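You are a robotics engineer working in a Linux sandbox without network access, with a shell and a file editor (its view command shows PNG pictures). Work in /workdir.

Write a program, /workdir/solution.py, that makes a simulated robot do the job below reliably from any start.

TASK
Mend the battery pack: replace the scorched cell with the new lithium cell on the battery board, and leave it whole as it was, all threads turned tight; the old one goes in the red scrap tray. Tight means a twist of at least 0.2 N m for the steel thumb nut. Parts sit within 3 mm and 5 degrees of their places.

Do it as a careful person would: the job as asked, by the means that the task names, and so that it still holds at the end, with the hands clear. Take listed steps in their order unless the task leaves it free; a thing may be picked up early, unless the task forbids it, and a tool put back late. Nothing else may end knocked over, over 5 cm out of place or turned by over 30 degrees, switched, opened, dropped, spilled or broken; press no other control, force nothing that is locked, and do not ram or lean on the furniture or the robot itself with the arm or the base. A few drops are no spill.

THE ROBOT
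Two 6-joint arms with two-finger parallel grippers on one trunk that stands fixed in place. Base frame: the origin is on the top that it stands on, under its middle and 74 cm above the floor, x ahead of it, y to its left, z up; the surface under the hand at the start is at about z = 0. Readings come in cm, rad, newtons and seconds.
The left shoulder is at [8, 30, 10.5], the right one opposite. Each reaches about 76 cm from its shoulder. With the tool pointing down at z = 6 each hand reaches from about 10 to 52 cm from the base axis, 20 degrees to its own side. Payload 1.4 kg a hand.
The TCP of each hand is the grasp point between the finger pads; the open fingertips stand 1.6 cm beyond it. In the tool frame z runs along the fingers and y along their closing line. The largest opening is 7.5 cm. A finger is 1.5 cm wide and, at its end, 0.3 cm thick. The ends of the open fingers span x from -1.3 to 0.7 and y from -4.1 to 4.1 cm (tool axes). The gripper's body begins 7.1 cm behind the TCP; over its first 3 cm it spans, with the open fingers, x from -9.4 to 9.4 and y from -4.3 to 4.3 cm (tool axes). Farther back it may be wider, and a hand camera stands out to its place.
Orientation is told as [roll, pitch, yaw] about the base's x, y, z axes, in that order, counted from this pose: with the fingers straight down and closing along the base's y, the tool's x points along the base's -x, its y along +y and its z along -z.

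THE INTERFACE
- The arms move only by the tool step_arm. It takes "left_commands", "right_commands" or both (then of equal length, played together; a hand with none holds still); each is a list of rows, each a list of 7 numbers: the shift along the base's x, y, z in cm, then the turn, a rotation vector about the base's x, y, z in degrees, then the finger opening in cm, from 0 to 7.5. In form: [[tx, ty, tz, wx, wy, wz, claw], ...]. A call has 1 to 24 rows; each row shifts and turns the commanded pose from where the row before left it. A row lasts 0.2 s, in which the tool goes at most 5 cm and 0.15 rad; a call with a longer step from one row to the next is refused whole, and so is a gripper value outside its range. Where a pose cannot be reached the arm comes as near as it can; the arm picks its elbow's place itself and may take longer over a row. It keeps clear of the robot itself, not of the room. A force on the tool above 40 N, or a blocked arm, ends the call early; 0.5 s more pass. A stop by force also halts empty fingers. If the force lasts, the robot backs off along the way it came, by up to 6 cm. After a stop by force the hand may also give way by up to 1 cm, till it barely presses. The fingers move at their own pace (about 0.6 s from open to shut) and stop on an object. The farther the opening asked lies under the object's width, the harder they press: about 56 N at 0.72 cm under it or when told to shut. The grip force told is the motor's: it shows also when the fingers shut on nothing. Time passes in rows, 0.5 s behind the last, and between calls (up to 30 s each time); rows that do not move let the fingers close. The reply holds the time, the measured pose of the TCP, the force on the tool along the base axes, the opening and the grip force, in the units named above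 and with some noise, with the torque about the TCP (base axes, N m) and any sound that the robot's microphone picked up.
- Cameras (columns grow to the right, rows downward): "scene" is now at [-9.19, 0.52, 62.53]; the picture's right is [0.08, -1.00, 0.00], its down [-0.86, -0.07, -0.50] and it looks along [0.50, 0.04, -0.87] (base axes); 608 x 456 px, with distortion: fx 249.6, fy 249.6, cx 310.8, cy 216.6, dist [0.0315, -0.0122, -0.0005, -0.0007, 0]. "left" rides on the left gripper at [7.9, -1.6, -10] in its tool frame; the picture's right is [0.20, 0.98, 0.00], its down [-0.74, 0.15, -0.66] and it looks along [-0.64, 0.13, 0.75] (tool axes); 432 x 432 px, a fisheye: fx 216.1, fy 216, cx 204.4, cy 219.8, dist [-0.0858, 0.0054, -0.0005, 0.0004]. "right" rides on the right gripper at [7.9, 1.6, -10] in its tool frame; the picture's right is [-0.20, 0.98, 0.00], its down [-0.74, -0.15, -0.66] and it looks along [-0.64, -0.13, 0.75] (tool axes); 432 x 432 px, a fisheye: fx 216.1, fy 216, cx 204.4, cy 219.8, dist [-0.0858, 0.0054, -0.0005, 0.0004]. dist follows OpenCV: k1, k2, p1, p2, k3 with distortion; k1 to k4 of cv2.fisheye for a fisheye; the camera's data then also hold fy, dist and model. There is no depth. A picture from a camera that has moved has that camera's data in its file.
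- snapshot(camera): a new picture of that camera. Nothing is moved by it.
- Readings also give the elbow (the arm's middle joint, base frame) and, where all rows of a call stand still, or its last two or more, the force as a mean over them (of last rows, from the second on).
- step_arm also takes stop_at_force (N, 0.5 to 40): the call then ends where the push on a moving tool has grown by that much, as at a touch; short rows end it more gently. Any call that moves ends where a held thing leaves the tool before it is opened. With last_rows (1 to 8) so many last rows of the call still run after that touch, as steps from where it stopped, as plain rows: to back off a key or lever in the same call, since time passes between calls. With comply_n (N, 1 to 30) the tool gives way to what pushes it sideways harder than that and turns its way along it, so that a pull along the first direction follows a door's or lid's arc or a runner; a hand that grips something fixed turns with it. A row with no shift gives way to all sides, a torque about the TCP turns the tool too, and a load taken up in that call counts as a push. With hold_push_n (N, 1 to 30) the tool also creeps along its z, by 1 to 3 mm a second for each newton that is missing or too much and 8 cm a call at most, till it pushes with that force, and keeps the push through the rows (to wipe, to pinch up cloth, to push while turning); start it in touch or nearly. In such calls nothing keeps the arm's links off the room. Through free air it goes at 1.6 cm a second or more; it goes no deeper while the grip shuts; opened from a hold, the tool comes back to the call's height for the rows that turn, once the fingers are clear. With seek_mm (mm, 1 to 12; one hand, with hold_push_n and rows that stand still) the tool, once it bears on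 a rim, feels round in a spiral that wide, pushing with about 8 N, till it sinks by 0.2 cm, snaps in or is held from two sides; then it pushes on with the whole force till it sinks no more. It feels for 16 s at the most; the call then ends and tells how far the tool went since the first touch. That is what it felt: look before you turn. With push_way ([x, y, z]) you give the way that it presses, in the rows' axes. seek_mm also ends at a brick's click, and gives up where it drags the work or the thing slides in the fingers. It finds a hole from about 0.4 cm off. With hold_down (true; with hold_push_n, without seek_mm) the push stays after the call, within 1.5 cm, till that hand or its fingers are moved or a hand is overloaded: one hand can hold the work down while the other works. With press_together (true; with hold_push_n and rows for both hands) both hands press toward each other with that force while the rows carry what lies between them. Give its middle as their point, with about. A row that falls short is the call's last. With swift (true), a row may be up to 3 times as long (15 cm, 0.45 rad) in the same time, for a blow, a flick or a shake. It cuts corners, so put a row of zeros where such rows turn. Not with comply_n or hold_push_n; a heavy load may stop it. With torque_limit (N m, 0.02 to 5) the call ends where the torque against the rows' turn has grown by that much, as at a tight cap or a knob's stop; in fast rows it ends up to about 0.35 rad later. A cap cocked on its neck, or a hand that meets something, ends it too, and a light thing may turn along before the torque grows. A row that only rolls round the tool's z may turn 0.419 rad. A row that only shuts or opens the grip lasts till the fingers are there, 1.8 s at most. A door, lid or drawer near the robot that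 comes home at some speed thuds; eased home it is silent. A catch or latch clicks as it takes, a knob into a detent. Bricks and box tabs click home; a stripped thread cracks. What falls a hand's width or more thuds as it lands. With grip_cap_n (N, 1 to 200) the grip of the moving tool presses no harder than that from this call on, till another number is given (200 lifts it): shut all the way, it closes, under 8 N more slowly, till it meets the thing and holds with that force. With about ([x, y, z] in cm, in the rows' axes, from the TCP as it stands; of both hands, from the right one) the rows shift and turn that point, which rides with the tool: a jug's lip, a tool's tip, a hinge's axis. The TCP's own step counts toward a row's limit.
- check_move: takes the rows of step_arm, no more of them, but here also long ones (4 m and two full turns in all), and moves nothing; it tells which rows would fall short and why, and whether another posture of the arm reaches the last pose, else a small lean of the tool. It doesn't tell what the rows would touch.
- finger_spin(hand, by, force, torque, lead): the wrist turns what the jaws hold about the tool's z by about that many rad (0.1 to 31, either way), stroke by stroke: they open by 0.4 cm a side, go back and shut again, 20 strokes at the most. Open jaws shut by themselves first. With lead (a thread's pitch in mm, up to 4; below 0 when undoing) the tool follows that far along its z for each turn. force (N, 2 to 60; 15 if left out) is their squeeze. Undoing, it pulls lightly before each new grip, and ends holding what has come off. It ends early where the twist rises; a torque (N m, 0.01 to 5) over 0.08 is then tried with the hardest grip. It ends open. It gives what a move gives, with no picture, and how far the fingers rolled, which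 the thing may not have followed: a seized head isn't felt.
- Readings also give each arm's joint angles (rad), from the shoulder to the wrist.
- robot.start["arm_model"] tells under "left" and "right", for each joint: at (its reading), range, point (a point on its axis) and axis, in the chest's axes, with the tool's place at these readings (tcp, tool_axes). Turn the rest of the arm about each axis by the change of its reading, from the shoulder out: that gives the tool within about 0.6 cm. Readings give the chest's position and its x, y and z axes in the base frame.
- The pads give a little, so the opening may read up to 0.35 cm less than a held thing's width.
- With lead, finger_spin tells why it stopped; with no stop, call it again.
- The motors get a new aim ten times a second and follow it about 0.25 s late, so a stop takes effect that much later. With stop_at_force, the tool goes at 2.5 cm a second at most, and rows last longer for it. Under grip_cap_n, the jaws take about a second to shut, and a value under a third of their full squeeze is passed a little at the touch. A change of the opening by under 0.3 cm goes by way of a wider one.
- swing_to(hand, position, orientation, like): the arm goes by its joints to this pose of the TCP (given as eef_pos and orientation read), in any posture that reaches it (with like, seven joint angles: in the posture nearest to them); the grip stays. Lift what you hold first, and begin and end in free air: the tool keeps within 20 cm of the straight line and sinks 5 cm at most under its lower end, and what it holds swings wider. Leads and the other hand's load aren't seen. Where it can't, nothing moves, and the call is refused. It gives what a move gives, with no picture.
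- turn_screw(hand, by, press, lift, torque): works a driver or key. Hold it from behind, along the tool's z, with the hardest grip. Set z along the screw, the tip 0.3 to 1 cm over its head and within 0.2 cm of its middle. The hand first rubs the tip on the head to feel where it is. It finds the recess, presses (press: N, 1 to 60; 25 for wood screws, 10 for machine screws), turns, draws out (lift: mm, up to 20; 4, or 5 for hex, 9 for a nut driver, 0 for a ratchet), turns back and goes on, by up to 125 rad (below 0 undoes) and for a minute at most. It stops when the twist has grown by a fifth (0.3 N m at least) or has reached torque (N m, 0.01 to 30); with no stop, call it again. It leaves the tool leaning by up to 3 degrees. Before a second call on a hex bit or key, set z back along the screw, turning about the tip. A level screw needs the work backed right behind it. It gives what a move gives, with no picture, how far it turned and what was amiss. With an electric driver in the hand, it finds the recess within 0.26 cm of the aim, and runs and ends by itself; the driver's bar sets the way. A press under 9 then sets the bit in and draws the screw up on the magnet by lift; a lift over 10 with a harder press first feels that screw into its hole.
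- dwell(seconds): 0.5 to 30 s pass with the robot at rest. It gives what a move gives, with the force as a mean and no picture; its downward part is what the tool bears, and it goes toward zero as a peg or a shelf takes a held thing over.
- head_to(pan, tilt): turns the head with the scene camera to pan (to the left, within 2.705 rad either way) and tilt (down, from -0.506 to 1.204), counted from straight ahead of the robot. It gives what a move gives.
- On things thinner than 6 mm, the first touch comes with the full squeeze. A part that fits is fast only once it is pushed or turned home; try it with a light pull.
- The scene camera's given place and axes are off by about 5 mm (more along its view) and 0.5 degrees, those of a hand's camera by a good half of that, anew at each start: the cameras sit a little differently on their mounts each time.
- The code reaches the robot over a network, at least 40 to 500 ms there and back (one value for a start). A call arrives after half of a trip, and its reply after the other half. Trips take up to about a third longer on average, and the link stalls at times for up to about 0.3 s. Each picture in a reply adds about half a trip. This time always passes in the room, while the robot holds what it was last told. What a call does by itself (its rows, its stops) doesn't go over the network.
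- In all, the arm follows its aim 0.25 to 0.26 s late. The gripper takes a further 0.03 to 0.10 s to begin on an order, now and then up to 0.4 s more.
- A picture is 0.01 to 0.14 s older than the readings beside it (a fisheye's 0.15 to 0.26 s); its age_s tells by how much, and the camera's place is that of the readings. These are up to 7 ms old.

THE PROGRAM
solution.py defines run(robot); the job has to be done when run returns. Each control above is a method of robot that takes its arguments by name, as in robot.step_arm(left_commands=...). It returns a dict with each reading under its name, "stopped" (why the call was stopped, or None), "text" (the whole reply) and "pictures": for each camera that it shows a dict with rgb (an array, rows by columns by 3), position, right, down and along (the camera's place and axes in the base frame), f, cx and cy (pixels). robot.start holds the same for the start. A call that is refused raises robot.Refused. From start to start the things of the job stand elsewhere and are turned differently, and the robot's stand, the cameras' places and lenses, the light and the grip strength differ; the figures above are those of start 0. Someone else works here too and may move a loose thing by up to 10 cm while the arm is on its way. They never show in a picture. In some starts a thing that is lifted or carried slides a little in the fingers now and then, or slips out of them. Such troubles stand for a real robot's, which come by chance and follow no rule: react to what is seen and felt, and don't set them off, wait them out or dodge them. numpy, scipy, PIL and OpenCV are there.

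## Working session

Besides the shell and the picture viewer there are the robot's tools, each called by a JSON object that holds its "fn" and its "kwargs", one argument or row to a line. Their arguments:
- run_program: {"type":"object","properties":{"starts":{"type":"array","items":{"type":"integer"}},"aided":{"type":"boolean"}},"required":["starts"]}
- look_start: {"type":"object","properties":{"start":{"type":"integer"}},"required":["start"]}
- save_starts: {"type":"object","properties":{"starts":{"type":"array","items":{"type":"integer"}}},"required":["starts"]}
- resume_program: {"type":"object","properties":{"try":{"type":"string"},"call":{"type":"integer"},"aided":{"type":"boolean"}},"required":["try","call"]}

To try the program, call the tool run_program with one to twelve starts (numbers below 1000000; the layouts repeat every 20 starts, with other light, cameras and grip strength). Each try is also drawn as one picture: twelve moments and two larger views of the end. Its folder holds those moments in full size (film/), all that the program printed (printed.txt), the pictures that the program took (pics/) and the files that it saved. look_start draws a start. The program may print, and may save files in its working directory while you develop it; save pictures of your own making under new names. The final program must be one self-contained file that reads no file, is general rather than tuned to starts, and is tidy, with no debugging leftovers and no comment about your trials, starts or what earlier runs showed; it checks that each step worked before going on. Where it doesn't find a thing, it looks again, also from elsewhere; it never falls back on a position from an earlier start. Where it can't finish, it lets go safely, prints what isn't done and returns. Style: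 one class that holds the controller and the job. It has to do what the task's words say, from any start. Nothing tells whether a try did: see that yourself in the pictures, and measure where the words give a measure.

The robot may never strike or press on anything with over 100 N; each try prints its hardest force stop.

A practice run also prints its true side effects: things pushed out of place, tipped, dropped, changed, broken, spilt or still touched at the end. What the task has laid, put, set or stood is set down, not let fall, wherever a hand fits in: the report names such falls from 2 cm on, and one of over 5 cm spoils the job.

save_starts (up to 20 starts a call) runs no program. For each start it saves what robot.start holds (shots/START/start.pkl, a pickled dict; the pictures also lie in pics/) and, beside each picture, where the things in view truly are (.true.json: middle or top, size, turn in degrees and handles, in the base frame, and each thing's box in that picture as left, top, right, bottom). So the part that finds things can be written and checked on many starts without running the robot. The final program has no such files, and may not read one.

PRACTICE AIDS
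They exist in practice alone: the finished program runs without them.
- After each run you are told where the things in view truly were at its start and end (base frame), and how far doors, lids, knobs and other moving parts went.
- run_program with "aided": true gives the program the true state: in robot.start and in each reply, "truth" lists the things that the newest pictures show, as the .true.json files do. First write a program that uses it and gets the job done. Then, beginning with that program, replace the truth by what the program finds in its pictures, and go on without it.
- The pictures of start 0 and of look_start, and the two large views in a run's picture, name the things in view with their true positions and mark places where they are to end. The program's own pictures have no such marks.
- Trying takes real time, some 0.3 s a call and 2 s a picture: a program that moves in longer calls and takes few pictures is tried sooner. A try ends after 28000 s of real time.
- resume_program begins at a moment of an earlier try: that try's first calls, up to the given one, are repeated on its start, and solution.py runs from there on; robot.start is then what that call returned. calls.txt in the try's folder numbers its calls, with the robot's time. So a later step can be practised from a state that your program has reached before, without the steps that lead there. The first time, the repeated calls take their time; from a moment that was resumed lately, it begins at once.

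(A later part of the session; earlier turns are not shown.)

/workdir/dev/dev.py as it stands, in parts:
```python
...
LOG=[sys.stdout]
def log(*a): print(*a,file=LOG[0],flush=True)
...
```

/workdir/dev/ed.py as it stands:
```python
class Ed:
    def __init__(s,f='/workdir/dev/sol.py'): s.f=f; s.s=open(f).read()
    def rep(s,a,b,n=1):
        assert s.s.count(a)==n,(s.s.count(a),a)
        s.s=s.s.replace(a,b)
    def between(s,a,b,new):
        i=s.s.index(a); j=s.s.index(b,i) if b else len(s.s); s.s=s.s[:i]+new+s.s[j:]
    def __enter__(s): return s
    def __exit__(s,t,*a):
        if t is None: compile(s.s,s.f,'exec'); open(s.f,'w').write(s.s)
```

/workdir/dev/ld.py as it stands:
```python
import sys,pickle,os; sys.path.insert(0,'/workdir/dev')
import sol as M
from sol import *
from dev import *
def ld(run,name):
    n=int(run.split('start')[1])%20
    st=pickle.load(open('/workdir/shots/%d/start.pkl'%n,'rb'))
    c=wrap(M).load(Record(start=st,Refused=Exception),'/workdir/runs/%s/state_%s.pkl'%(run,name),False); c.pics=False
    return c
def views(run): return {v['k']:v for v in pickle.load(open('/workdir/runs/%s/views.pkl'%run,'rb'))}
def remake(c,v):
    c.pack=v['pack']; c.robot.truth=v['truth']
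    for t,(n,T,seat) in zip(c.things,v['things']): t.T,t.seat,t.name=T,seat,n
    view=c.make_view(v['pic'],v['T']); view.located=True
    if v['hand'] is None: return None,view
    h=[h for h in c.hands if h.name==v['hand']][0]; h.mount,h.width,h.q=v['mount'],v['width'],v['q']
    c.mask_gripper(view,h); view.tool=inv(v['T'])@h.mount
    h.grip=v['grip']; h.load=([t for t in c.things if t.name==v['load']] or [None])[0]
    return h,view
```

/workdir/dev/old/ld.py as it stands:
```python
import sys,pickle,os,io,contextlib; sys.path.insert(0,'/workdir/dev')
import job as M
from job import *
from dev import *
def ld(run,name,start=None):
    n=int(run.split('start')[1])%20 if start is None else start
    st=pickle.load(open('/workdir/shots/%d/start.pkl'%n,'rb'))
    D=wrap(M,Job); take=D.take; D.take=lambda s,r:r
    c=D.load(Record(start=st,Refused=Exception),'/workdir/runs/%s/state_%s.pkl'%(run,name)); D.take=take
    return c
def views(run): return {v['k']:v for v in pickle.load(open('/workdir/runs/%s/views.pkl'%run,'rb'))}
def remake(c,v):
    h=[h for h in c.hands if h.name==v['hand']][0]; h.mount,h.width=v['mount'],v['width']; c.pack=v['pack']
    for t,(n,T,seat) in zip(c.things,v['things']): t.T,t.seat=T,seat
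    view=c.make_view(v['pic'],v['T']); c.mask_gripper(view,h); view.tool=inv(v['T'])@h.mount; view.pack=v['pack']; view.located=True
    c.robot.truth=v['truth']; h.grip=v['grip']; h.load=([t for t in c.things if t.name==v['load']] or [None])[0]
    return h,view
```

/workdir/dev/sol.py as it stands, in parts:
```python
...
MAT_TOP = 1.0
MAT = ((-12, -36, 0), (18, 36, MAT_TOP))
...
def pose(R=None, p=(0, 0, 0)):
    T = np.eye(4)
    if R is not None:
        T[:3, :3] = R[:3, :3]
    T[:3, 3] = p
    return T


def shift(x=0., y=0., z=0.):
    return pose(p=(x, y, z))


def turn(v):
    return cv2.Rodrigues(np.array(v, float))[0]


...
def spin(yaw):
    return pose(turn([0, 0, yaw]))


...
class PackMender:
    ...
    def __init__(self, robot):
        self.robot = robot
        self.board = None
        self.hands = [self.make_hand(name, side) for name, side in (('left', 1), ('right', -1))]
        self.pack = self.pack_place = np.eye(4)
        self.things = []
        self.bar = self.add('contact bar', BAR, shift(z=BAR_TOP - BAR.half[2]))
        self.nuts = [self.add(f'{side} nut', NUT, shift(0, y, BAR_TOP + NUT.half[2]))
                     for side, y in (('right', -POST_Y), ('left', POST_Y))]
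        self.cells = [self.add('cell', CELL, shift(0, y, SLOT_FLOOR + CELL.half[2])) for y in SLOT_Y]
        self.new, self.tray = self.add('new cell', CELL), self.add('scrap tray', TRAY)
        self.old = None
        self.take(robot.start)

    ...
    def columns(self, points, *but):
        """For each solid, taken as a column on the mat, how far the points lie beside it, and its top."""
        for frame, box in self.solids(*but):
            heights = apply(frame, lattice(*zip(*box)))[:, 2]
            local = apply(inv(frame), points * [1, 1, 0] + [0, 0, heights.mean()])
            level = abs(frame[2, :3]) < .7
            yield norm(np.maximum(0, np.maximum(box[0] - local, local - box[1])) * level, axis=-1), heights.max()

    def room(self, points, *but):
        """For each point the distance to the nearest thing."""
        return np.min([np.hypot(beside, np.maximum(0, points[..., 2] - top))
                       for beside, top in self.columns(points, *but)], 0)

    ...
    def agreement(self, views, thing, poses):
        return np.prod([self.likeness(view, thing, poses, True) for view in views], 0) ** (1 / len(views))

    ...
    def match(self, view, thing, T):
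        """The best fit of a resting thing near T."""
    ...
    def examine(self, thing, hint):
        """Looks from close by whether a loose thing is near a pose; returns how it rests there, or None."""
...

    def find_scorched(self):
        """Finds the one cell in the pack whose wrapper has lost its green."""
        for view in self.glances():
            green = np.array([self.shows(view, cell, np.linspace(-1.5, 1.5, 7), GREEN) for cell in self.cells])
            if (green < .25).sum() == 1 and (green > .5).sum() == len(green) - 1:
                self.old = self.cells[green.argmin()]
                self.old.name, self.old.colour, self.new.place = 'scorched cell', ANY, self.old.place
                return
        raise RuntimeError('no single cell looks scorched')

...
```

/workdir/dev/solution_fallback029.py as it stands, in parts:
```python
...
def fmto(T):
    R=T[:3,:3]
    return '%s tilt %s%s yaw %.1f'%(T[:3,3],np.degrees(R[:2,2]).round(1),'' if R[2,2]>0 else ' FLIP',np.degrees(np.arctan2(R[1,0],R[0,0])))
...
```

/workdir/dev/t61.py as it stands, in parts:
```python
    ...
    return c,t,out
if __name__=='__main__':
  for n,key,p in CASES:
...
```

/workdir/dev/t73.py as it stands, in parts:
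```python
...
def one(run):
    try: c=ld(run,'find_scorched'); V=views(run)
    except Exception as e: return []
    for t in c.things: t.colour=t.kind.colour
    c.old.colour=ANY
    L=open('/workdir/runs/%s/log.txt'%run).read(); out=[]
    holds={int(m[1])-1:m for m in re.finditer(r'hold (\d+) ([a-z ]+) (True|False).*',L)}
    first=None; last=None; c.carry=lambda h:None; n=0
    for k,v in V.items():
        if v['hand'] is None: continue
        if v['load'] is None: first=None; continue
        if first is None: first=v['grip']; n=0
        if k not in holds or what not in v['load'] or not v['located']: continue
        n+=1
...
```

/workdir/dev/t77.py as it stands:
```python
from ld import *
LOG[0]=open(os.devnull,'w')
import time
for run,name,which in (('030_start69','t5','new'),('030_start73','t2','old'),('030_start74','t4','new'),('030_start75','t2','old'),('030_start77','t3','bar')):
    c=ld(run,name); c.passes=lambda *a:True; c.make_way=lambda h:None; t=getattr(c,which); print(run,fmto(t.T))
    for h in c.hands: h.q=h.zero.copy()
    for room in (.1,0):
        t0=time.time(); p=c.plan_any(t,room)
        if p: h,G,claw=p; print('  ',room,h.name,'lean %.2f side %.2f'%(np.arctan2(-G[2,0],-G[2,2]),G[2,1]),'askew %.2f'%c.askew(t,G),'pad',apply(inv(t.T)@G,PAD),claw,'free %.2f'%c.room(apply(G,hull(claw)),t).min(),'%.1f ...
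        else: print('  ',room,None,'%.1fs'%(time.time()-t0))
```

```bash
cd /workdir/dev; cat > e29.py <<'E'
from ed import Ed
with Ed() as e:
    e.rep("""            rises = (self.floor(tips, cell) + .15 - tips[:, 2]).reshape(-1, 4).max(1).clip(0)
""", """            floor = self.floor(tips, cell)
            rises = ((floor + .15 - tips[:, 2]) * (floor < p[2] + .3)).reshape(-1, 4).max(1).clip(0)
""")
    e.rep("""        for T, free, heights in zip(poses, self.room(tools, *but), tools[..., 2] - MAT_TOP):
            if free.min() >= room and np.minimum(free, heights)[points[:, 2] < -1].min() > .5:
""", """        for T, free, heights in zip(poses, self.room(tools, *but), tools[..., 2] - ground(tools)):
            clear = not room or (free.min() >= room and heights.min() > -.1)
            if clear and np.minimum(free, heights)[points[:, 2] < -1].min() > .5:
""")
    e.rep("""        on_mat = ((places > MAT[0]) & (places < MAT[1]))[:, :2].all(1)
        floor = np.max([MAT_TOP * on_mat] + [""", """        floor = np.max([ground(places)] + [""")
    e.rep('''def lies(kind, T):''', '''def ground(points):
    """The height of the mat or the desk beneath each point."""
    return MAT_TOP * ((points > MAT[0]) & (points < MAT[1]))[..., :2].all(-1)


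def lies(kind, T):''')
    e.rep("""        ground = np.max([top * (beside < 2.5) for beside, top in self.columns(points, hand.load)], 0)
        rises = (ground.clip(""", """        tops = np.max([top * (beside < 2.5) for beside, top in self.columns(points, hand.load)], 0)
        rises = (tops.clip(""")
E
python3 e29.py; sed -i 's/    for h in c.hands: h.q=h.zero.copy()/    for h in c.hands: h.q=h.zero.copy()\n    if "74" in run:\n        for x in (c.bar,*c.nuts): x.T=x.seat=None/' t77.py; python3 t77.py
cat > t79.py <<'E'
# replay of examine with recorded views: python3 t79.py run state thing hintk k1 k2
from ld import *
LOG[0]=open(os.devnull,'w')
import re,time
def replay(run,k,which,verbose=False):
    c=ld(run,'find_scorched'); V=views(run); L=open('/workdir/runs/%s/log.txt'%run).read().split('\n')
    i=[i for i,l in enumerate(L) if l.startswith('   find %d examine'%k)][0]
    ks=[int(l.split()[1]) for l in L[i-2:i] if l.startswith(' look')]
    hint=next(l for l in L[i::-1] if ' spot ' in l or l.startswith('STEP'))
    vs=[remake(c,V[j])[1] for j in ks]; t=[t for t in c.things if t.name==which][0]
    return c,t,vs,hint
if __name__=='__main__':
    c,t,vs,hint=replay('030_start71',143,'contact bar'); print(hint)
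    T0=shift(8.67,6.07,1.5)@spin(np.radians(-11.5)); c.close_views=lambda p:iter(vs)
    true=shift(7.2,6.2,3.3)@spin(-.02)@pose(turn([.225,0,0]))
    print('true agreement',c.agreement(vs,t,true[None]),[round(c.match(v,t,true).merit,2) for v in vs])
    tg=c.tilted_guesses
    def f(views,thing,T):
        r=tg(views,thing,T); print(fmto(T),'->',[(round(s,2),fmto(T)) for s,T in r][:1]); return r
    c.tilted_guesses=f
    r=c.examine(t,T0); print(r is not None and fmto(r))
E
python3 t79.py
```

```text
030_start69 [ -3.24 -16.57   1.9 ] tilt [-21.8 -53. ] yaw -117.3
   0.1 right lean 0.25 side 0.00 askew 0.40 pad [-0.03 -0.   -1.6 ] 3.1 free 1.11 0.3s
030_start73 [-3.48 15.4   1.4 ] tilt [-36.5  43.5] yaw 67.6
   0.1 left lean 0.10 side 0.00 askew -0.40 pad [-0.41 -0.1   0.06] 3.1 free 0.69 0.3s
030_start74 [-2.82 -5.91  3.3 ] tilt [ -5.4 -57. ] yaw -123.7
   0.1 right lean 0.65 side 0.00 askew -0.40 pad [-0.21 -0.    1.6 ] 4.2 free 0.38 0.1s
030_start75 [22.38  7.67  1.  ] tilt [  5.9 -56.9] yaw -32.1
   0.1 None 0.8s
   0 left lean 0.40 side 0.34 askew 0.02 pad [-0.47 -0.14  1.63] 3.1 free 0.00 0.8s
030_start77 [ 5.9  -1.01  1.5 ] tilt [0. 0.] yaw 0.1
   0.1 None 0.1s
   0 None 0.1s
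   find 139 spot contact bar True [(47, 0.29), (142, 0.71), (89, 0.4), (43, 0.33), (60, 0.37), (36, 0.44)] [8.67 6.07 1.5 ] tilt [-0.  0.] yaw -11.5 ERR [ 1.47 -0.13 -1.8 ] true yaw -1.0 tilt 13
true agreement [0.39] [np.float64(0.78), np.float64(0.83)]
[8.67 6.07 1.5 ] tilt [0. 0.] yaw -11.5 -> [(np.float64(0.18), '[8.04 6.06 1.79] tilt [-19.   -2.8] yaw -6.5')]
[8.  6.  1.5] tilt [0. 0.] yaw 171.3 -> [(np.float64(0.32), '[7.45 6.16 2.9 ] tilt [ -3.6 -10.7] yaw 177.2')]
[10.   6.5  1.5] tilt [-0.  0.] FLIP yaw -1.2 -> [(np.float64(-0.1), '[8.19 6.11 1.42] tilt [14.6  6.2] FLIP yaw -5.4')]
[11.   6.5  2.3] tilt [ 34.2 -46. ] FLIP yaw -53.4 -> [(np.float64(0.15), '[10.64  6.68  2.86] tilt [ 37.6 -40.7] FLIP yaw -89.6')]
[10.   4.   1.5] tilt [-0.  0.] FLIP yaw -1.2 -> [(np.float64(0.13), '[10.5   4.32 -0.16] tilt [19.1  3. ] FLIP yaw -6.0')]
[7.5  6.   2.72] tilt [-0.2 -8.6] yaw 178.8 -> [(np.float64(0.29), '[7.34 6.23 3.16] tilt [ -2.7 -12.2] yaw 178.0')]
[10.    8.    5.71] tilt [ 25.8 -15.2] FLIP yaw -120.4 -> [(np.float64(0.23), '[10.17  7.53  5.2 ] tilt [ 17.6 -19.5] FLIP yaw -124.2')]
[7.5  6.5  2.72] tilt [1.3 8.5] yaw 171.3 -> [(np.float64(0.31), '[7.36 6.22 3.11] tilt [ -2.9 -11.9] yaw 177.8')]
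[ 8.5  10.    4.28] tilt [18.1 -7.7] FLIP yaw -113.0 -> [(np.float64(0.14), '[8.75 9.17 4.22] tilt [ 19.6 -14.1] FLIP yaw -109.5')]
[6.   4.5  5.71] tilt [-12.  -27.4] FLIP yaw -23.6 -> [(np.float64(0.22), '[6.08 4.42 5.56] tilt [ -9.7 -27.6] FLIP yaw -21.6')]
False
```

```bash
cd /workdir; ls; ls dev; wc -l dev/sol.py; cat build_log.sh; cat solution.py | head -50
```

```text
__pycache__
build_log.sh
ctx.sh
dev
kin.py
m.sh
mont.py
pics
runs
shots
show.sh
solution.py
start0
sum.sh
v
zoom.py
__pycache__
ba.py
cam.py
cls.pkl
dev.py
drift.py
e1.py
e10.py
e11.py
e12.py
e13.py
e14.py
e15.py
e16.py
e17.py
e18.py
e19.py
e2.py
e20.py
e21.py
e22.py
e23.py
e24.py
e25.py
e26.py
e27.py
e28.py
e29.py
e3.py
e4.py
e5.py
e6.py
e7.py
e8.py
e9.py
ed.py
fing.pkl
fing.py
holds.py
kerr.py
ld.py
mv.py
near.pkl
nuts.pkl
off.py
old
plog.py
poses.pkl
poses2.pkl
slips.py
sol.py
sol_024.py
sol_026.py
sol_027.py
sol_028.py
sol_029.py
sol_030.py
solution_fallback029.py
stiff.py
stub_cyc.py
stub_drop.py
stub_full.py
stub_sab.py
t1.py
t10.py
t11.py
t12.py
t13.py
t14.py
t15.py
t16.py
t17.py
t18.py
t19.py
t2.py
t20.py
t21.py
t22.py
t23.py
t24.py
t25.py
t26.py
t27.py
t28.py
t29.py
t3.py
t30.py
t31.py
t32.py
t33.py
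t34.py
t35.py
t36.py
t37.py
t38.py
t39.py
t4.py
t40.py
t41.py
t42.py
t43.py
t44.py
t45.py
t46.py
t47.py
t48.py
t49.py
t5.py
t50.py
t51.py
t52.py
t53.py
t54.py
t55.py
t56.py
t57.py
t58.py
t59.py
t6.py
t60.py
t61.py
t62.py
t62h.py
t63.py
t64.py
t65.py
t66.py
t67.py
t68.py
t7.py
t70.py
t71.py
t72.py
t73.py
t74.py
t75.py
t76.py
t77.py
t78.py
t79.py
t8.py
t9.py
tb.py
vis.py
1859 dev/sol.py
#!/bin/bash
# solution.py = sol.py + logging wrapper, in one file
cd /workdir
{ cat dev/sol.py; echo; echo; echo "_M = Record(**globals())"; grep -v "sys.path.insert" dev/dev.py; cat <<'P'
def _go(c):
    c.most = 30
    c.mend()
def run(robot): main(robot, _M, _go)
P
} > solution.py
python3 -c "import ast;ast.parse(open('/workdir/solution.py').read())"
import sys,os; sys.path.insert(0,'/workdir/dev')
import sol_030 as M
from sol_030 import *
from dev import *
def run(robot): main(robot,M,go)
def go(c):
    n=int(os.getcwd().split('start')[-1]); rng=np.random.default_rng(n); c.most=60; c.drops={}
    clock=lambda:c.robot.last['clock']
    def do(*a):
        t=c.attempt(*a)
        if t: log('GAVEUP',a[0].__name__,t); raise KeyError('gave up')
    def cycle(thing):
        T=c.pack@shift(z=(8 if thing.kind is CELL else 2))@thing.place
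        hand=c.fetch(thing,T,ACROSS)
        tool=c.choose(hand,c.placings(thing.kind,hand.grip,T,ACROSS),4.,thing)
        if c.todo:
            c.todo=False; c.drops={c.step:rng.uniform(0,1)}; c.travel(hand,c.raised(hand,tool))
        log('RECOVERED',thing.name); c.park(hand)
    def flip(bar):
        hand=c.fetch(bar); c.park(c.hand_over(hand))
    do(c.warm_up); do(c.find_scorched)
    if n%2==0:
        while clock()<1400: c.todo=True; do(cycle,c.new)
    else:
        for t in (*c.nuts,c.bar): do(c.take_off,t)
        do(flip,c.bar); c.todo=False; do(cycle,c.bar)
        c.drops={'scrap':rng.uniform(0,1)}; do(c.scrap)
        k=0
        while clock()<1500: c.todo=True; do(cycle,[c.bar,c.nuts[0],c.new,c.bar,c.nuts[1]][k%5]); k+=1
    do(c.withdraw)
```

```bash
cd /workdir; sed -n 1,480p dev/sol.py
```

```text
from itertools import islice, product
from types import SimpleNamespace as Record

import cv2
import numpy as np
from numpy.linalg import inv, norm
from scipy.spatial.transform import Rotation
from scipy.special import expit

# Lengths are in cm. The board frame has its origin on the desk under the middle of the pack,
# x away from the robot and y along the row of cells. A pose is a 4 x 4 matrix.
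MAT_TOP = 1.0
MAT = ((-12, -36, 0), (18, 36, MAT_TOP))
PLATE = ((-4.2, -9.5, 1), (4.2, 9.5, 1.55))
BASE = ((-1.56, -8, 1.6), (1.56, 8, 2.15))
SOCKETS = ((-1.5, -5.1, 2.2), (1.5, 5.1, 3.4))
PLUG = ((-3.35, -6.77, 1.55), (-1.85, -5.23, 2.4))
STAND = ((-2.63, -26.62, 1), (.63, -17.38, 2.6))
RESTS = (((6.5, -16, 1), (11.5, -15, 2)), ((6.5, -25, 1), (11.5, -24, 2)))
LEAFLET = [((x, -26, 0), (44, 28, z)) for x, z in ((23, 3), (24.5, 8), (27, 15), (30.5, 27))]    # it leans back
POST_Y, POST_TOP, STUD_TOP = 6.8, 8.7, 10.5
SLOT_Y, SLOT_FLOOR, SLOT_RIM = (3.6, 1.2, -1.2, -3.6), 2.2, 3.4
POSTS = [((-.5, y - .5, 2.4), (.5, y + .5, POST_TOP)) for y in (POST_Y, -POST_Y)]
STUDS = [((-.3, y - .3, POST_TOP), (.3, y + .3, STUD_TOP)) for y in (POST_Y, -POST_Y)]
BAR_TOP, THREAD_TURNS, THREAD_PITCH = 9.7, 6, .1
STRIPS = [((-.41, a, .5), (.41, b, .56)) for a, b in ((-5.65, -2.98), (-1.81, 1.81), (2.98, 5.65))]    # on the bar
NUB, BAND = .15, 1.85    # a cell's plus button, and where its red band begins
DISC, HUB = .9, .85      # the thickness of a nut's knurled disc, and the radius of the hub beneath it
TRAY_FLOOR = 1.4
MEETING = (27, 0, 25)    # where the hands pass a thing, in the base frame
CLEAR = 12.5    # what moves across the board stays above this height

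# Outline of one finger in the tool frame, with y counted from its pad.
FINGER_TIP = 1.65
FINGER_OUTER = ((.58, .385, 1.29), (.66, .755, -1.18), (.71, 1.627, -3.41))
FINGER_INNER = ((-1.2, .1, 1.29), (-2.13, .1, .09), (-3.09, .1, -1.41), (-4.41, .1, -3.41))
TOOL_DOWN = np.diag([-1., 1., -1.])
JOINTS = [0, 1, 3, 4, 5, 6]
TIP = np.array([-.2, 0, FINGER_TIP])
PAD = TIP - [0, 0, .6]
PLAY = np.array([.006, .016, .016, .012, .010, .010])    # joint lag from friction, rad
LEVER = np.array([33., 30., 33., 19., 17., 8.])          # tool travel for a joint's rad
STIFFNESS = np.array([80., 80., 80., 10., 10., 10.])     # N m for a joint's rad
SPIN_LEAN = np.radians(9.3)                              # at this lean the wrist stands over the fingertips
STROKE, NUT_CLAW = 3.4, 4.4
WIDE, NARROW = 2.4, 1.3                                  # how much wider than a thing the fingers open
PASSING = 3.                                             # a cell lifted this far can pass between its neighbours
ALL_YAWS = np.arange(-np.pi, np.pi, np.pi / 12)
ACROSS = np.array([-np.pi / 2, np.pi / 2])               # yaws at which the fingers close across the row of cells
AROUND = [(0, 0), (0, 0), (0, 1), (0, -1), (1, 0), (-1, 0), (0, 2), (0, -2), (1, 1), (-1, -1), (1, -1), (-1, 1)]
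TWIST = .38                                              # N m at the wrist for a tight nut, friction included
HOLD_DOWN = 9                                            # N that keep the pack from turning along with a nut

# Colour classes; a negative one stands for all other colours.
ANY, BLUE, ORANGE, YELLOW, DARK, RED, GREEN, WRAP, CHARRED, MOTTLED, STEEL = range(11)

# Kinds of things: half sizes, the colour class inside their edges and the step of a search for them; the leans and
# the depth of the fingers on them, and how far they may turn in the grip. One that is round about z has rims (radius,
# z), a waist where it is gripped when it has toppled, and tilts at which it can be set down. A cell's z points to plus.
NUT = Record(half=np.array([1.3, 1.3, .7]), colour=ANY, step=.35, leans=(SPIN_LEAN,), depth=1.15, skew=.07,
             round=True, rims=((1.3, .7), (1.3, .7 - DISC), (HUB, -.7)), waist=.25, tilts=(0, 1.85, np.pi),
             rests=((np.pi, [0]), (np.pi / 2, ALL_YAWS[::2])), slopes=())
CELL = Record(half=np.array([.9, .9, 3.25]), colour=WRAP, step=.5, leans=(.4, .25, .1), depth=2., skew=.25,
              round=True, rims=((.9, 3.25), (.9, -3.25)), waist=1.6, tilts=(0, np.pi / 2),
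              rests=((np.pi / 2, ALL_YAWS),), slopes=(-.7, -.35, .35, .7))
BAR = Record(half=np.array([1.3, 8.2, .5]), colour=ANY, step=.5, leans=(.25, .1), depth=.75, skew=.25, round=False,
             rests=[(roll, np.arange(0, np.pi, .13)) for roll in np.arange(4) * np.pi / 2],
             slopes=(-.55, -.35, -.15, .15, .35, .55))
TRAY = Record(half=np.array([4.5, 6., 1.4]), colour=RED, step=1., round=False, rests=((0, ALL_YAWS[12:]),), slopes=())
TRAY_PARTS = (((-4.5, -6, -1.4), (4.5, 6, -1)), ((-4.5, -6, -1), (-4, 6, 1.4)), ((4, -6, -1), (4.5, 6, 1.4)),
              ((-4, -6, -1), (4, -5.5, 1.4)), ((-4, 5.5, -1), (4, 6, 1.4)))
SPARE_LEANS = (-.1, -.3, .45, .65, -.55)    # for things that lie close to others
RIGHTING_LEANS = (-.6, .72)                 # the gripper's body comes near the floor at these


def pose(R=None, p=(0, 0, 0)):
    T = np.eye(4)
    if R is not None:
        T[:3, :3] = R[:3, :3]
    T[:3, 3] = p
    return T


def shift(x=0., y=0., z=0.):
    return pose(p=(x, y, z))


def turn(v):
    return cv2.Rodrigues(np.array(v, float))[0]


def rotvec(R):
    return Rotation.from_matrix(R[:3, :3]).as_rotvec()


def apply(T, points):
    return np.asarray(points, float) @ T[:3, :3].T + T[:3, 3]


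def spread_over(poses, points):
    return np.einsum('nij,kj->nki', poses[:, :3, :3], points) + poses[:, None, :3, 3]


def unit(v):
    return v / (norm(v, axis=-1, keepdims=True) + 1e-12)


def gap(A, B):
    """The shift and the turn that lead from pose B to pose A."""
    return np.r_[A[:3, 3] - B[:3, 3], rotvec(A[:3, :3] @ B[:3, :3].T)]


def moved(T, step):
    return pose(turn(step[3:]) @ T[:3, :3], T[:3, 3] + step[:3])


def nudge(x, pivot=(0, 0, 0)):
    """A small shift x[:3] and a turn x[3:6] about the pivot."""
    R = turn(x[3:6])
    return pose(R, np.add(x[:3], pivot) - R @ pivot)


def spin(yaw):
    return pose(turn([0, 0, yaw]))


def tilted(angle):
    return pose(turn([0, angle, 0]))


def lattice(*axes):
    return np.stack(np.meshgrid(*axes, indexing='ij'), -1).reshape(-1, len(axes)).astype(float)


def tool_pose(p, yaw=0., lean=0.):
    """Fingers down at p, turned by yaw and leant about their closing line."""
    return pose(turn([0, 0, yaw]) @ turn([0, -lean, 0]) @ TOOL_DOWN, p)


def camera_pose(pic):
    u, _, vt = np.linalg.svd(np.array([pic['right'], pic['down'], pic['along']]).T)
    return pose(u @ vt, pic['position'])


def project(pic, points):
    x, y, z = np.moveaxis(points, -1, 0)
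    k = pic['dist']
    if pic['model'] == 'fisheye':
        r = np.hypot(x, y) + 1e-12
        angle = np.minimum(np.arctan2(r, z), 1.8)
        scale = angle * np.polyval([*k[3::-1], 1], angle ** 2) / r
        u, v = x * scale, y * scale
    else:
        a, b = x / np.maximum(z, 1e-3), y / np.maximum(z, 1e-3)
        r2 = np.minimum(a * a + b * b, 3)
        scale = 1 + r2 * (k[0] + r2 * (k[1] + r2 * k[4]))
        u = a * scale + 2 * k[2] * a * b + k[3] * (r2 + 2 * a * a)
        v = b * scale + 2 * k[3] * a * b + k[2] * (r2 + 2 * b * b)
    return np.stack([pic['f'] * u + pic['cx'], pic['fy'] * v + pic['cy']], -1)


def sample(image, pixels):
    flat = np.clip(pixels, -9, 9999).reshape(-1, 2).astype(np.float32)
    grid = np.pad(flat, ((0, 256 - len(flat) % 256), (0, 0))).reshape(-1, 256, 2)
    values = cv2.remap(image, grid, None, cv2.INTER_LINEAR).reshape(-1, *image.shape[2:])
    return values[:len(flat)].reshape(pixels.shape[:-1] + image.shape[2:])


# An outline is an array with one row for each point: place, tangent, outward way, colour class.
def line(a, b, outward, colour, step):
    a, b = np.asarray(a, float), np.asarray(b, float)
    n = max(1, int(norm(b - a) / step))
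    points = a + (np.arange(n)[:, None] + .5) / n * (b - a)
    return np.hstack([points, np.tile([*unit(b - a), *outward, colour], (n, 1))])


def arc(radius, z, colour, n, middle=0., span=2 * np.pi, y=0.):
    angle = middle + span * ((np.arange(n) + .5) / n - .5)
    c, s, zero = np.cos(angle), np.sin(angle), np.zeros(n)
    return np.stack([radius * c, y + radius * s, zero + z, -s, c, zero, c, s, zero, zero + colour], 1)


def box_outline(box, eye, colour, step):
    """The silhouette of a box from eye or, with no eye, the rim of its top."""
    low, high = np.array(box, float)
    rows = []
    for i, j, k in ((0, 1, 2), (1, 0, 2), (2, 0, 1)):
        for sj, sk in ((-1, -1), (-1, 1), (1, -1), (1, 1)):
            outward = np.zeros(3)
            outward[j], outward[k] = sj, sk
            a = np.where(outward > 0, high, low)
            b = a.copy()
            a[i], b[i] = low[i] + .15, high[i] - .15
            if eye is None:
                wanted, outward[2] = i != 2 and sk > 0, 0
            else:
                wanted = (sj * (eye[j] - a[j]) > 0) != (sk * (eye[k] - a[k]) > 0)
            if wanted and b[i] > a[i]:
                rows.append(line(a, b, outward, colour, step))
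    return np.vstack(rows)


def cylinder_outline(radius, half, eye, colour):
    """The silhouette of a cylinder about z from eye. The colour does not hold for its faces."""
    facing = np.arctan2(eye[1], eye[0])
    side = np.arccos(min(1, radius / (norm(eye[:2]) + 1e-9)))
    rows = []
    for z in (half, -half):
        if eye[2] / z > 1:
            rows.append(arc(radius, z, ANY, 16, facing + np.pi, 2 * (np.pi - side) - .2))
        elif side > .2:
            rows.append(arc(radius, z, colour, 14, facing, 2 * side - .3))
            rows[-1][:, 8] = np.sign(z)
    for angle in (facing - side, facing + side) if side > .2 else ():
        way = np.array([np.cos(angle), np.sin(angle), 0])
        rows.append(line(radius * way - [0, 0, half - .1], radius * way + [0, 0, half - .1], way, colour, .25))
    return np.vstack(rows)


def nut_outline(eye):
    """The edges of a nut's disc, hub and hole that show to eye."""
    radius, _, half = NUT.half
    facing, rows = np.arctan2(eye[1], eye[0]), []
    for r, low, high in ((radius, half - DISC, half), (HUB, -half, half - DISC)):
        rows += [arc(r, z, ANY, int(22 * r)) for z in (low, high)]
        if norm(eye[:2]) > .4 * norm(eye):
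            for angle in facing + np.array([-1, 1]) * np.arccos(r / norm(eye[:2])):
                way = np.array([np.cos(angle), np.sin(angle), 0])
                rows.append(line(r * way + [0, 0, low], r * way + [0, 0, high], way, ANY, .22))
    if abs(eye[2]) > .3 * norm(eye):
        rows.append(arc(.3, half * np.sign(eye[2]), ANY, 10))
    rows = np.vstack(rows)
    rays = rows[:, None, :3] + np.geomspace(.05, 1.8, 7)[:, None] * unit(eye - rows[:, :3])[:, None]
    r, z = norm(rays[..., :2], axis=2) + .01, rays[..., 2]
    return rows[~((abs(z) < half - .002) & (r < np.where(z > half - DISC + .002, radius, HUB))).any(1)]


def outline_of(thing, eye, colour):
    """The edges that a thing shows to eye, both in its own frame."""
    kind, facing = thing.kind, np.arctan2(eye[1], eye[0])
    radius, _, half = kind.half
    if kind is CELL:
        rows = [carried(shift(z=-NUB / 2), cylinder_outline(radius, half - NUB / 2, eye + [0, 0, NUB / 2], colour))]
        if thing.seat is None and norm(eye[:2]) > 3:
            rows.append(arc(radius, BAND, RED, 20, facing, 2.2))
            rows[-1][:, 6:9] = 0, 0, -1
    elif kind is NUT:
        rows = [nut_outline(eye)]
    else:
        rows = [box_outline((-kind.half, kind.half), eye, colour, .3)]
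        if kind is TRAY:    # it narrows toward its foot
            rows[0][:, :2] *= 1 - .035 * (half - rows[0][:, 2:3])
        elif abs(eye[2]) > 2:
            rows += ([box_outline(strip, None, ORANGE, .2) for strip in STRIPS] if eye[2] > 0 else
                     [arc(.35, -half, -DARK, 12, y=y) for y in SLOT_Y])
            rows += [arc(.4, half * np.sign(eye[2]), ANY, 12, y=y) for y in (POST_Y, -POST_Y) if thing.seat is None]
    return np.vstack(rows)


def marks_of(thing, rest, eye):
    """Groups of points on and around a thing, each with the colour class that it should show. A cell faces along x."""
    kind = thing.kind
    x, y, z = kind.half
    if kind is CELL:
        parts = ([((-2, -.5, 1), GREEN)] if thing.colour == WRAP else
                 [((-2.7, 1.3), MOTTLED), ((-1.2, -.5, .2), CHARRED)])
        return [*[(lattice([.8], [-.4, .4], heights), colour) for heights, colour in parts],
                (lattice([.8], [-.4, .4], [2.2, 2.7]), RED), (lattice([0], [-1.6, 1.6], [-2, 0, 1.3]), -parts[0][1])]
    if kind is NUT and lies(kind, rest):    # its faces mirror the mat; the top of its rim shines
        return [(arc(x, z, ANY, 5, np.arctan2(*rest[2, 1::-1]), 1.8)[:, :3], STEEL) for z in (.05, .45)]
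    if kind is NUT:
        return [(arc(.9, kind.waist, ANY, 8)[:, :3], STEEL)]
    around = box_outline((-kind.half - [1, 1, 0], kind.half + [1, 1, -z]), None, ANY, 2.5)[:, :3]
    if kind is BAR:
        side = np.sign(apply(inv(rest), eye)[2])    # copper strips show on its top, and none beneath
        middle = lattice([0], np.linspace(-4.8, 4.8, 3 if side > 0 else 5), [side * z])
        return [(lattice([-.85, .85], np.linspace(-7.6, 7.6, 7), [side * z]), DARK), (around, -DARK),
                (lattice([0], SLOT_Y, [side * z]), -DARK), (middle, side * ORANGE)]
    return [(box_outline((.9 * -kind.half, .9 * kind.half), None, ANY, 2.5)[:, :3], RED), (around, -WRAP)]


def carried(T, outline):
    return np.hstack([apply(T, outline[:, :3]), outline[:, 3:6] @ T[:3, :3].T, outline[:, 6:9] @ T[:3, :3].T,
                      outline[:, 9:]])


def hidden(points, eye, box):
    """Which points lie in the box, or behind it as seen from eye."""
    way, ends = eye - points + 1e-9, []
    for margin in (.12, -.04):
        a, b = (np.array(box[0]) - margin - points) / way, (np.array(box[1]) + margin - points) / way
        ends += [np.minimum(a, b).max(-1), np.maximum(a, b).min(-1)]
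    near, far, inner_near, inner_far = ends
    return (near < 1) & ((near < far) & (near > 0) | (inner_near < inner_far) & (inner_far > 0))


def hull(width):
    """Points on the gripper in the tool frame."""
    fingers = [lattice(np.linspace(back, .7, 3 - int(back / 1.5)),
                       [-width / 2 - thick, -width / 2, width / 2, width / 2 + thick], [z])
               for z, back, thick in ((FINGER_TIP, -1, .35), (0, -2.2, .6), (-1.5, -3.1, .9), (-3.2, -4.4, 1.7),
                                      (-4.2, -8.5, 2.2), (-5.4, -9.4, 2.7))]
    return np.vstack([*fingers, lattice(np.linspace(-9.4, 1, 8), np.linspace(-4.3, 4.3, 7), [-7.1]),
                      lattice([3.5, 6, 8, 10], [-3, -1, 1, 3], [-7.6])])


def corners(kind, step=99.):
    return lattice(*[np.linspace(-h, h, 2 + int(2 * h / step)) for h in kind.half])


def height(kind, T):
    """How high the middle of a thing at pose T is over the floor on which it rests."""
    if kind.round:
        return max(np.hypot(*T[2, :2]) * radius - T[2, 2] * z for radius, z in kind.rims)
    return abs(T[2, :3]) @ kind.half


def ground(points):
    """The height of the mat or the desk beneath each point."""
    return MAT_TOP * ((points > MAT[0]) & (points < MAT[1]))[..., :2].all(-1)


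def lies(kind, T):
    """Whether a round thing is on its side."""
    return kind.round and abs(T[2, 2]) < .8


def toppled(kind, T):
    return kind.round and T[2, 2] < .8


def squared(kind, T, tool):
    """The pose of a loose thing at T once the fingers have shut on it."""
    axis, closing = T[:3, 2 if kind.round else 0], tool[:3, 1]
    want = axis - axis @ closing * closing if kind.round else axis @ closing * closing
    T = nudge([0, 0, 0, *np.cross(axis, unit(want))], apply(tool, PAD)) @ T
    return shift(*-apply(inv(tool), T[:3, 3])[1] * closing) @ T


def faced(poses, eye):
    """Poses of a round thing, turned about its z till its x points toward eye."""
    poses, axis = poses.copy(), poses[..., :3, 2]
    side = unit(np.cross(axis, eye - poses[..., :3, 3]))
    poses[..., :3, 0], poses[..., :3, 1] = np.cross(side, axis), side
    return poses


def yaw_of(T):
    """The turn of a pose's y axis about the upright."""
    return np.arctan2(-T[0, 1], T[1, 1])


def lean_of(T):
    return np.arctan2(-T[2, 0], -T[2, 2])


def wrapped(angle):
    return (angle + np.pi) % (2 * np.pi) - np.pi


class PackMender:
    """Sees, moves and mends. A step that does not work out raises RuntimeError."""

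    def __init__(self, robot):
        self.robot = robot
        self.board = None
        self.hands = [self.make_hand(name, side) for name, side in (('left', 1), ('right', -1))]
        self.pack = self.pack_place = np.eye(4)
        self.things = []
        self.bar = self.add('contact bar', BAR, shift(z=BAR_TOP - BAR.half[2]))
        self.nuts = [self.add(f'{side} nut', NUT, shift(0, y, BAR_TOP + NUT.half[2]))
                     for side, y in (('right', -POST_Y), ('left', POST_Y))]
        self.cells = [self.add('cell', CELL, shift(0, y, SLOT_FLOOR + CELL.half[2])) for y in SLOT_Y]
        self.new, self.tray = self.add('new cell', CELL), self.add('scrap tray', TRAY)
        self.old = None
        self.take(robot.start)

    def add(self, name, kind, seat=None):
        """A thing has a pose T on the board (None while unknown) and, while it sits on the pack, a seat there."""
        thing = Record(name=name, kind=kind, colour=kind.colour, seat=seat, place=seat, T=seat, turns=0.)
        self.things.append(thing)
        return thing

    # ---------------------------------------------------------------- pictures

    def make_view(self, pic, T):
        """Colour maps of a picture, balanced on the mat. T leads from the board to the camera."""
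        rgb = pic['rgb'].astype(np.float32)
        log = np.log(cv2.GaussianBlur(rgb, (0, 0), .8) + 6)
        free = np.zeros(rgb.shape[:2], np.float32)
        free[3:-3, 3:-3] = 1
        if pic['model'] == 'fisheye':
            rows, columns = np.indices(free.shape)
            free *= np.hypot(columns - pic['cx'], rows - pic['cy']) < .97 * pic['f']
        grid = project(pic, apply(T, [(x, y, MAT_TOP) for x in range(-10, 17, 2) for y in range(-34, 35, 2)]))
        tones = sample(log, grid)[sample(free, grid) > .9]
        if len(tones) < 10:
            tones = log[free > 0]
        tones = tones[tones[:, 1] >= np.percentile(tones[:, 1], 30)]
        blueness = tones[:, 2] - tones[:, 0]
        mat = np.median(tones[blueness >= np.median(blueness)], 0)
        r, g, b = np.moveaxis(log - mat, 2, 0)
        blue = expit((.17 - np.hypot(b - r, 1.5 * (b - g))) / .03) * expit((g + .75) / .1)
        red = expit((r - g - .48) / .06) * expit((b - g + .16 + .3 * (r - g)) / .04)
        green = expit((g - r - .2) / .06) * expit((g - b - .13) / .03)
        maps = {BLUE: blue, RED: red, GREEN: green,
                WRAP: np.maximum(red, green), CHARRED: expit((-g - .8) / .1), DARK: expit((-g - .4) / .1),
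                MOTTLED: expit((g - b - .27) / .03) * expit((1.05 - r + g) / .08),
                ORANGE: expit((r - b - .85) / .08) * expit((r - g - .48) / .05),
                YELLOW: expit((g - b - .55) / .08) * expit((.45 - r + g) / .05),
                STEEL: expit((.15 - np.hypot(r - g - .2, b - g + .11)) / .025) * expit((g + .85) / .07)}
        maps.update({-colour: 1 - member for colour, member in maps.items()})
        balanced = cv2.GaussianBlur(rgb, (0, 0), .6) * (100 / np.exp(mat))
        return Record(pic=pic, T=T, rgb=balanced, maps=maps, free=free, lens=free)

    def find_edges(self, view, outline, reach):
        """For each point of an outline (camera frame) the nearest fitting edge, within reach pixels."""
        points = outline[:, :3]
        at = project(view.pic, points)
        along = unit(project(view.pic, points + .02 * outline[:, 3:6]) - at)
        outward = project(view.pic, points + .02 * outline[:, 6:9]) - at
        across = along[:, ::-1] * [1, -1]
        across *= np.sign((outward * across).sum(1))[:, None]
        steps = np.arange(-reach - 2, reach + 2.1, .5)
        scan = at[:, None] + steps[:, None] * across[:, None]
        colour = sum(sample(view.rgb, scan + d * along[:, None]) for d in (-1, 0, 1)) / 3
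        slope = norm(colour[:, 5:-3] - colour[:, 3:-5], axis=2)
        fitting = np.ones_like(slope)
        for kind in set(outline[:, 9].astype(int)) - {ANY}:
            member = sample(view.maps[kind], scan[outline[:, 9] == kind])
            fitting[outline[:, 9] == kind] = member[:, :-8] - member[:, 8:]
        peak = np.zeros(slope.shape, bool)
        peak[:, 1:-1] = (slope[:, 1:-1] >= slope[:, :-2]) & (slope[:, 1:-1] > slope[:, 2:])
        score = fitting * np.sqrt(slope) / (1 + (steps[4:-4] / reach) ** 2 / 2)
        score *= peak & (fitting > .3) & (slope > 3)
        i, j = np.arange(len(points)), np.clip(score.argmax(1), 1, score.shape[1] - 2)
        a, b, c = slope[i, j - 1], slope[i, j], slope[i, j + 1]
        offset = steps[4:-4][j] + np.clip(.25 * (a - c) / (a - 2 * b + c - 1e-6), -.25, .25)
        seen = sample(view.free, at) > .9
        return at + offset[:, None] * across, across, seen & (score.max(1) > 0), seen

    def align(self, views, outlines, place, spread, reaches):
        """Fits unknowns x, each within about its spread, so that each outline lies on the edges in its view.

        An outline is a function of the eye; place(x) gives for each the pose of its body before the camera."""
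        spread = np.array(spread, float)
        loose, x = np.flatnonzero(spread), np.zeros(len(spread))

        def miss(x):
            pixels = [project(view.pic, apply(T, part[:, :3])) for view, T, part in zip(views, place(x), parts)]
            return ((np.vstack(pixels) - hit) * across).sum(1)[found]

        for reach in reaches:
            parts = [outline(inv(T)[:3, 3]) for T, outline in zip(place(x), outlines)]
            edges = [self.find_edges(view, carried(T, part), reach) for view, T, part in zip(views, place(x), parts)]
            hit, across, found, seen = map(np.concatenate, zip(*edges))
            for scale in (reach / 2, reach / 3, reach / 5, reach / 5):
                e = miss(x)
                J = np.stack([(miss(x + 1e-4 * np.eye(len(x))[k]) - e) / 1e-4 for k in loose], 1)
                weight = 1 / (1 + (e / scale) ** 2) / (2 * scale) ** 2
                H = J.T @ (J * weight[:, None]) + np.diag(spread[loose] ** -2)
                x[loose] -= np.linalg.solve(H, J.T @ (weight * e) + x[loose] / spread[loose] ** 2)
        e, doubt, good = miss(x), np.zeros(len(x)), found.copy()
        doubt[loose], good[found] = np.sqrt(np.diag(inv(H))), abs(e) < .8
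        cuts = np.cumsum([len(part) for part in parts])[:-1]
        return Record(T=place(x)[0], poses=place(x), x=x, doubt=doubt, good=good.sum(),
                      share=good.sum() / max(1, seen.sum()),
                      each=[(g.sum(), s.sum()) for g, s in zip(np.split(good, cuts), np.split(seen, cuts))])

    def solids(self, *but):
        """The pose and the box of everything known on the mat."""
        solids = [(np.eye(4), box) for box in (STAND, *RESTS, *LEAFLET)]
        solids += [(self.pack, box) for box in (PLATE, SOCKETS, PLUG, *POSTS, *STUDS)]
        for thing in self.things:
            if thing.T is not None and all(thing is not other for other in but):
                boxes = TRAY_PARTS if thing.kind is TRAY else [(-thing.kind.half, thing.kind.half)]
                solids += [(thing.T, box) for box in boxes]
        return solids

    def in_sight(self, points, eye, *but):
```

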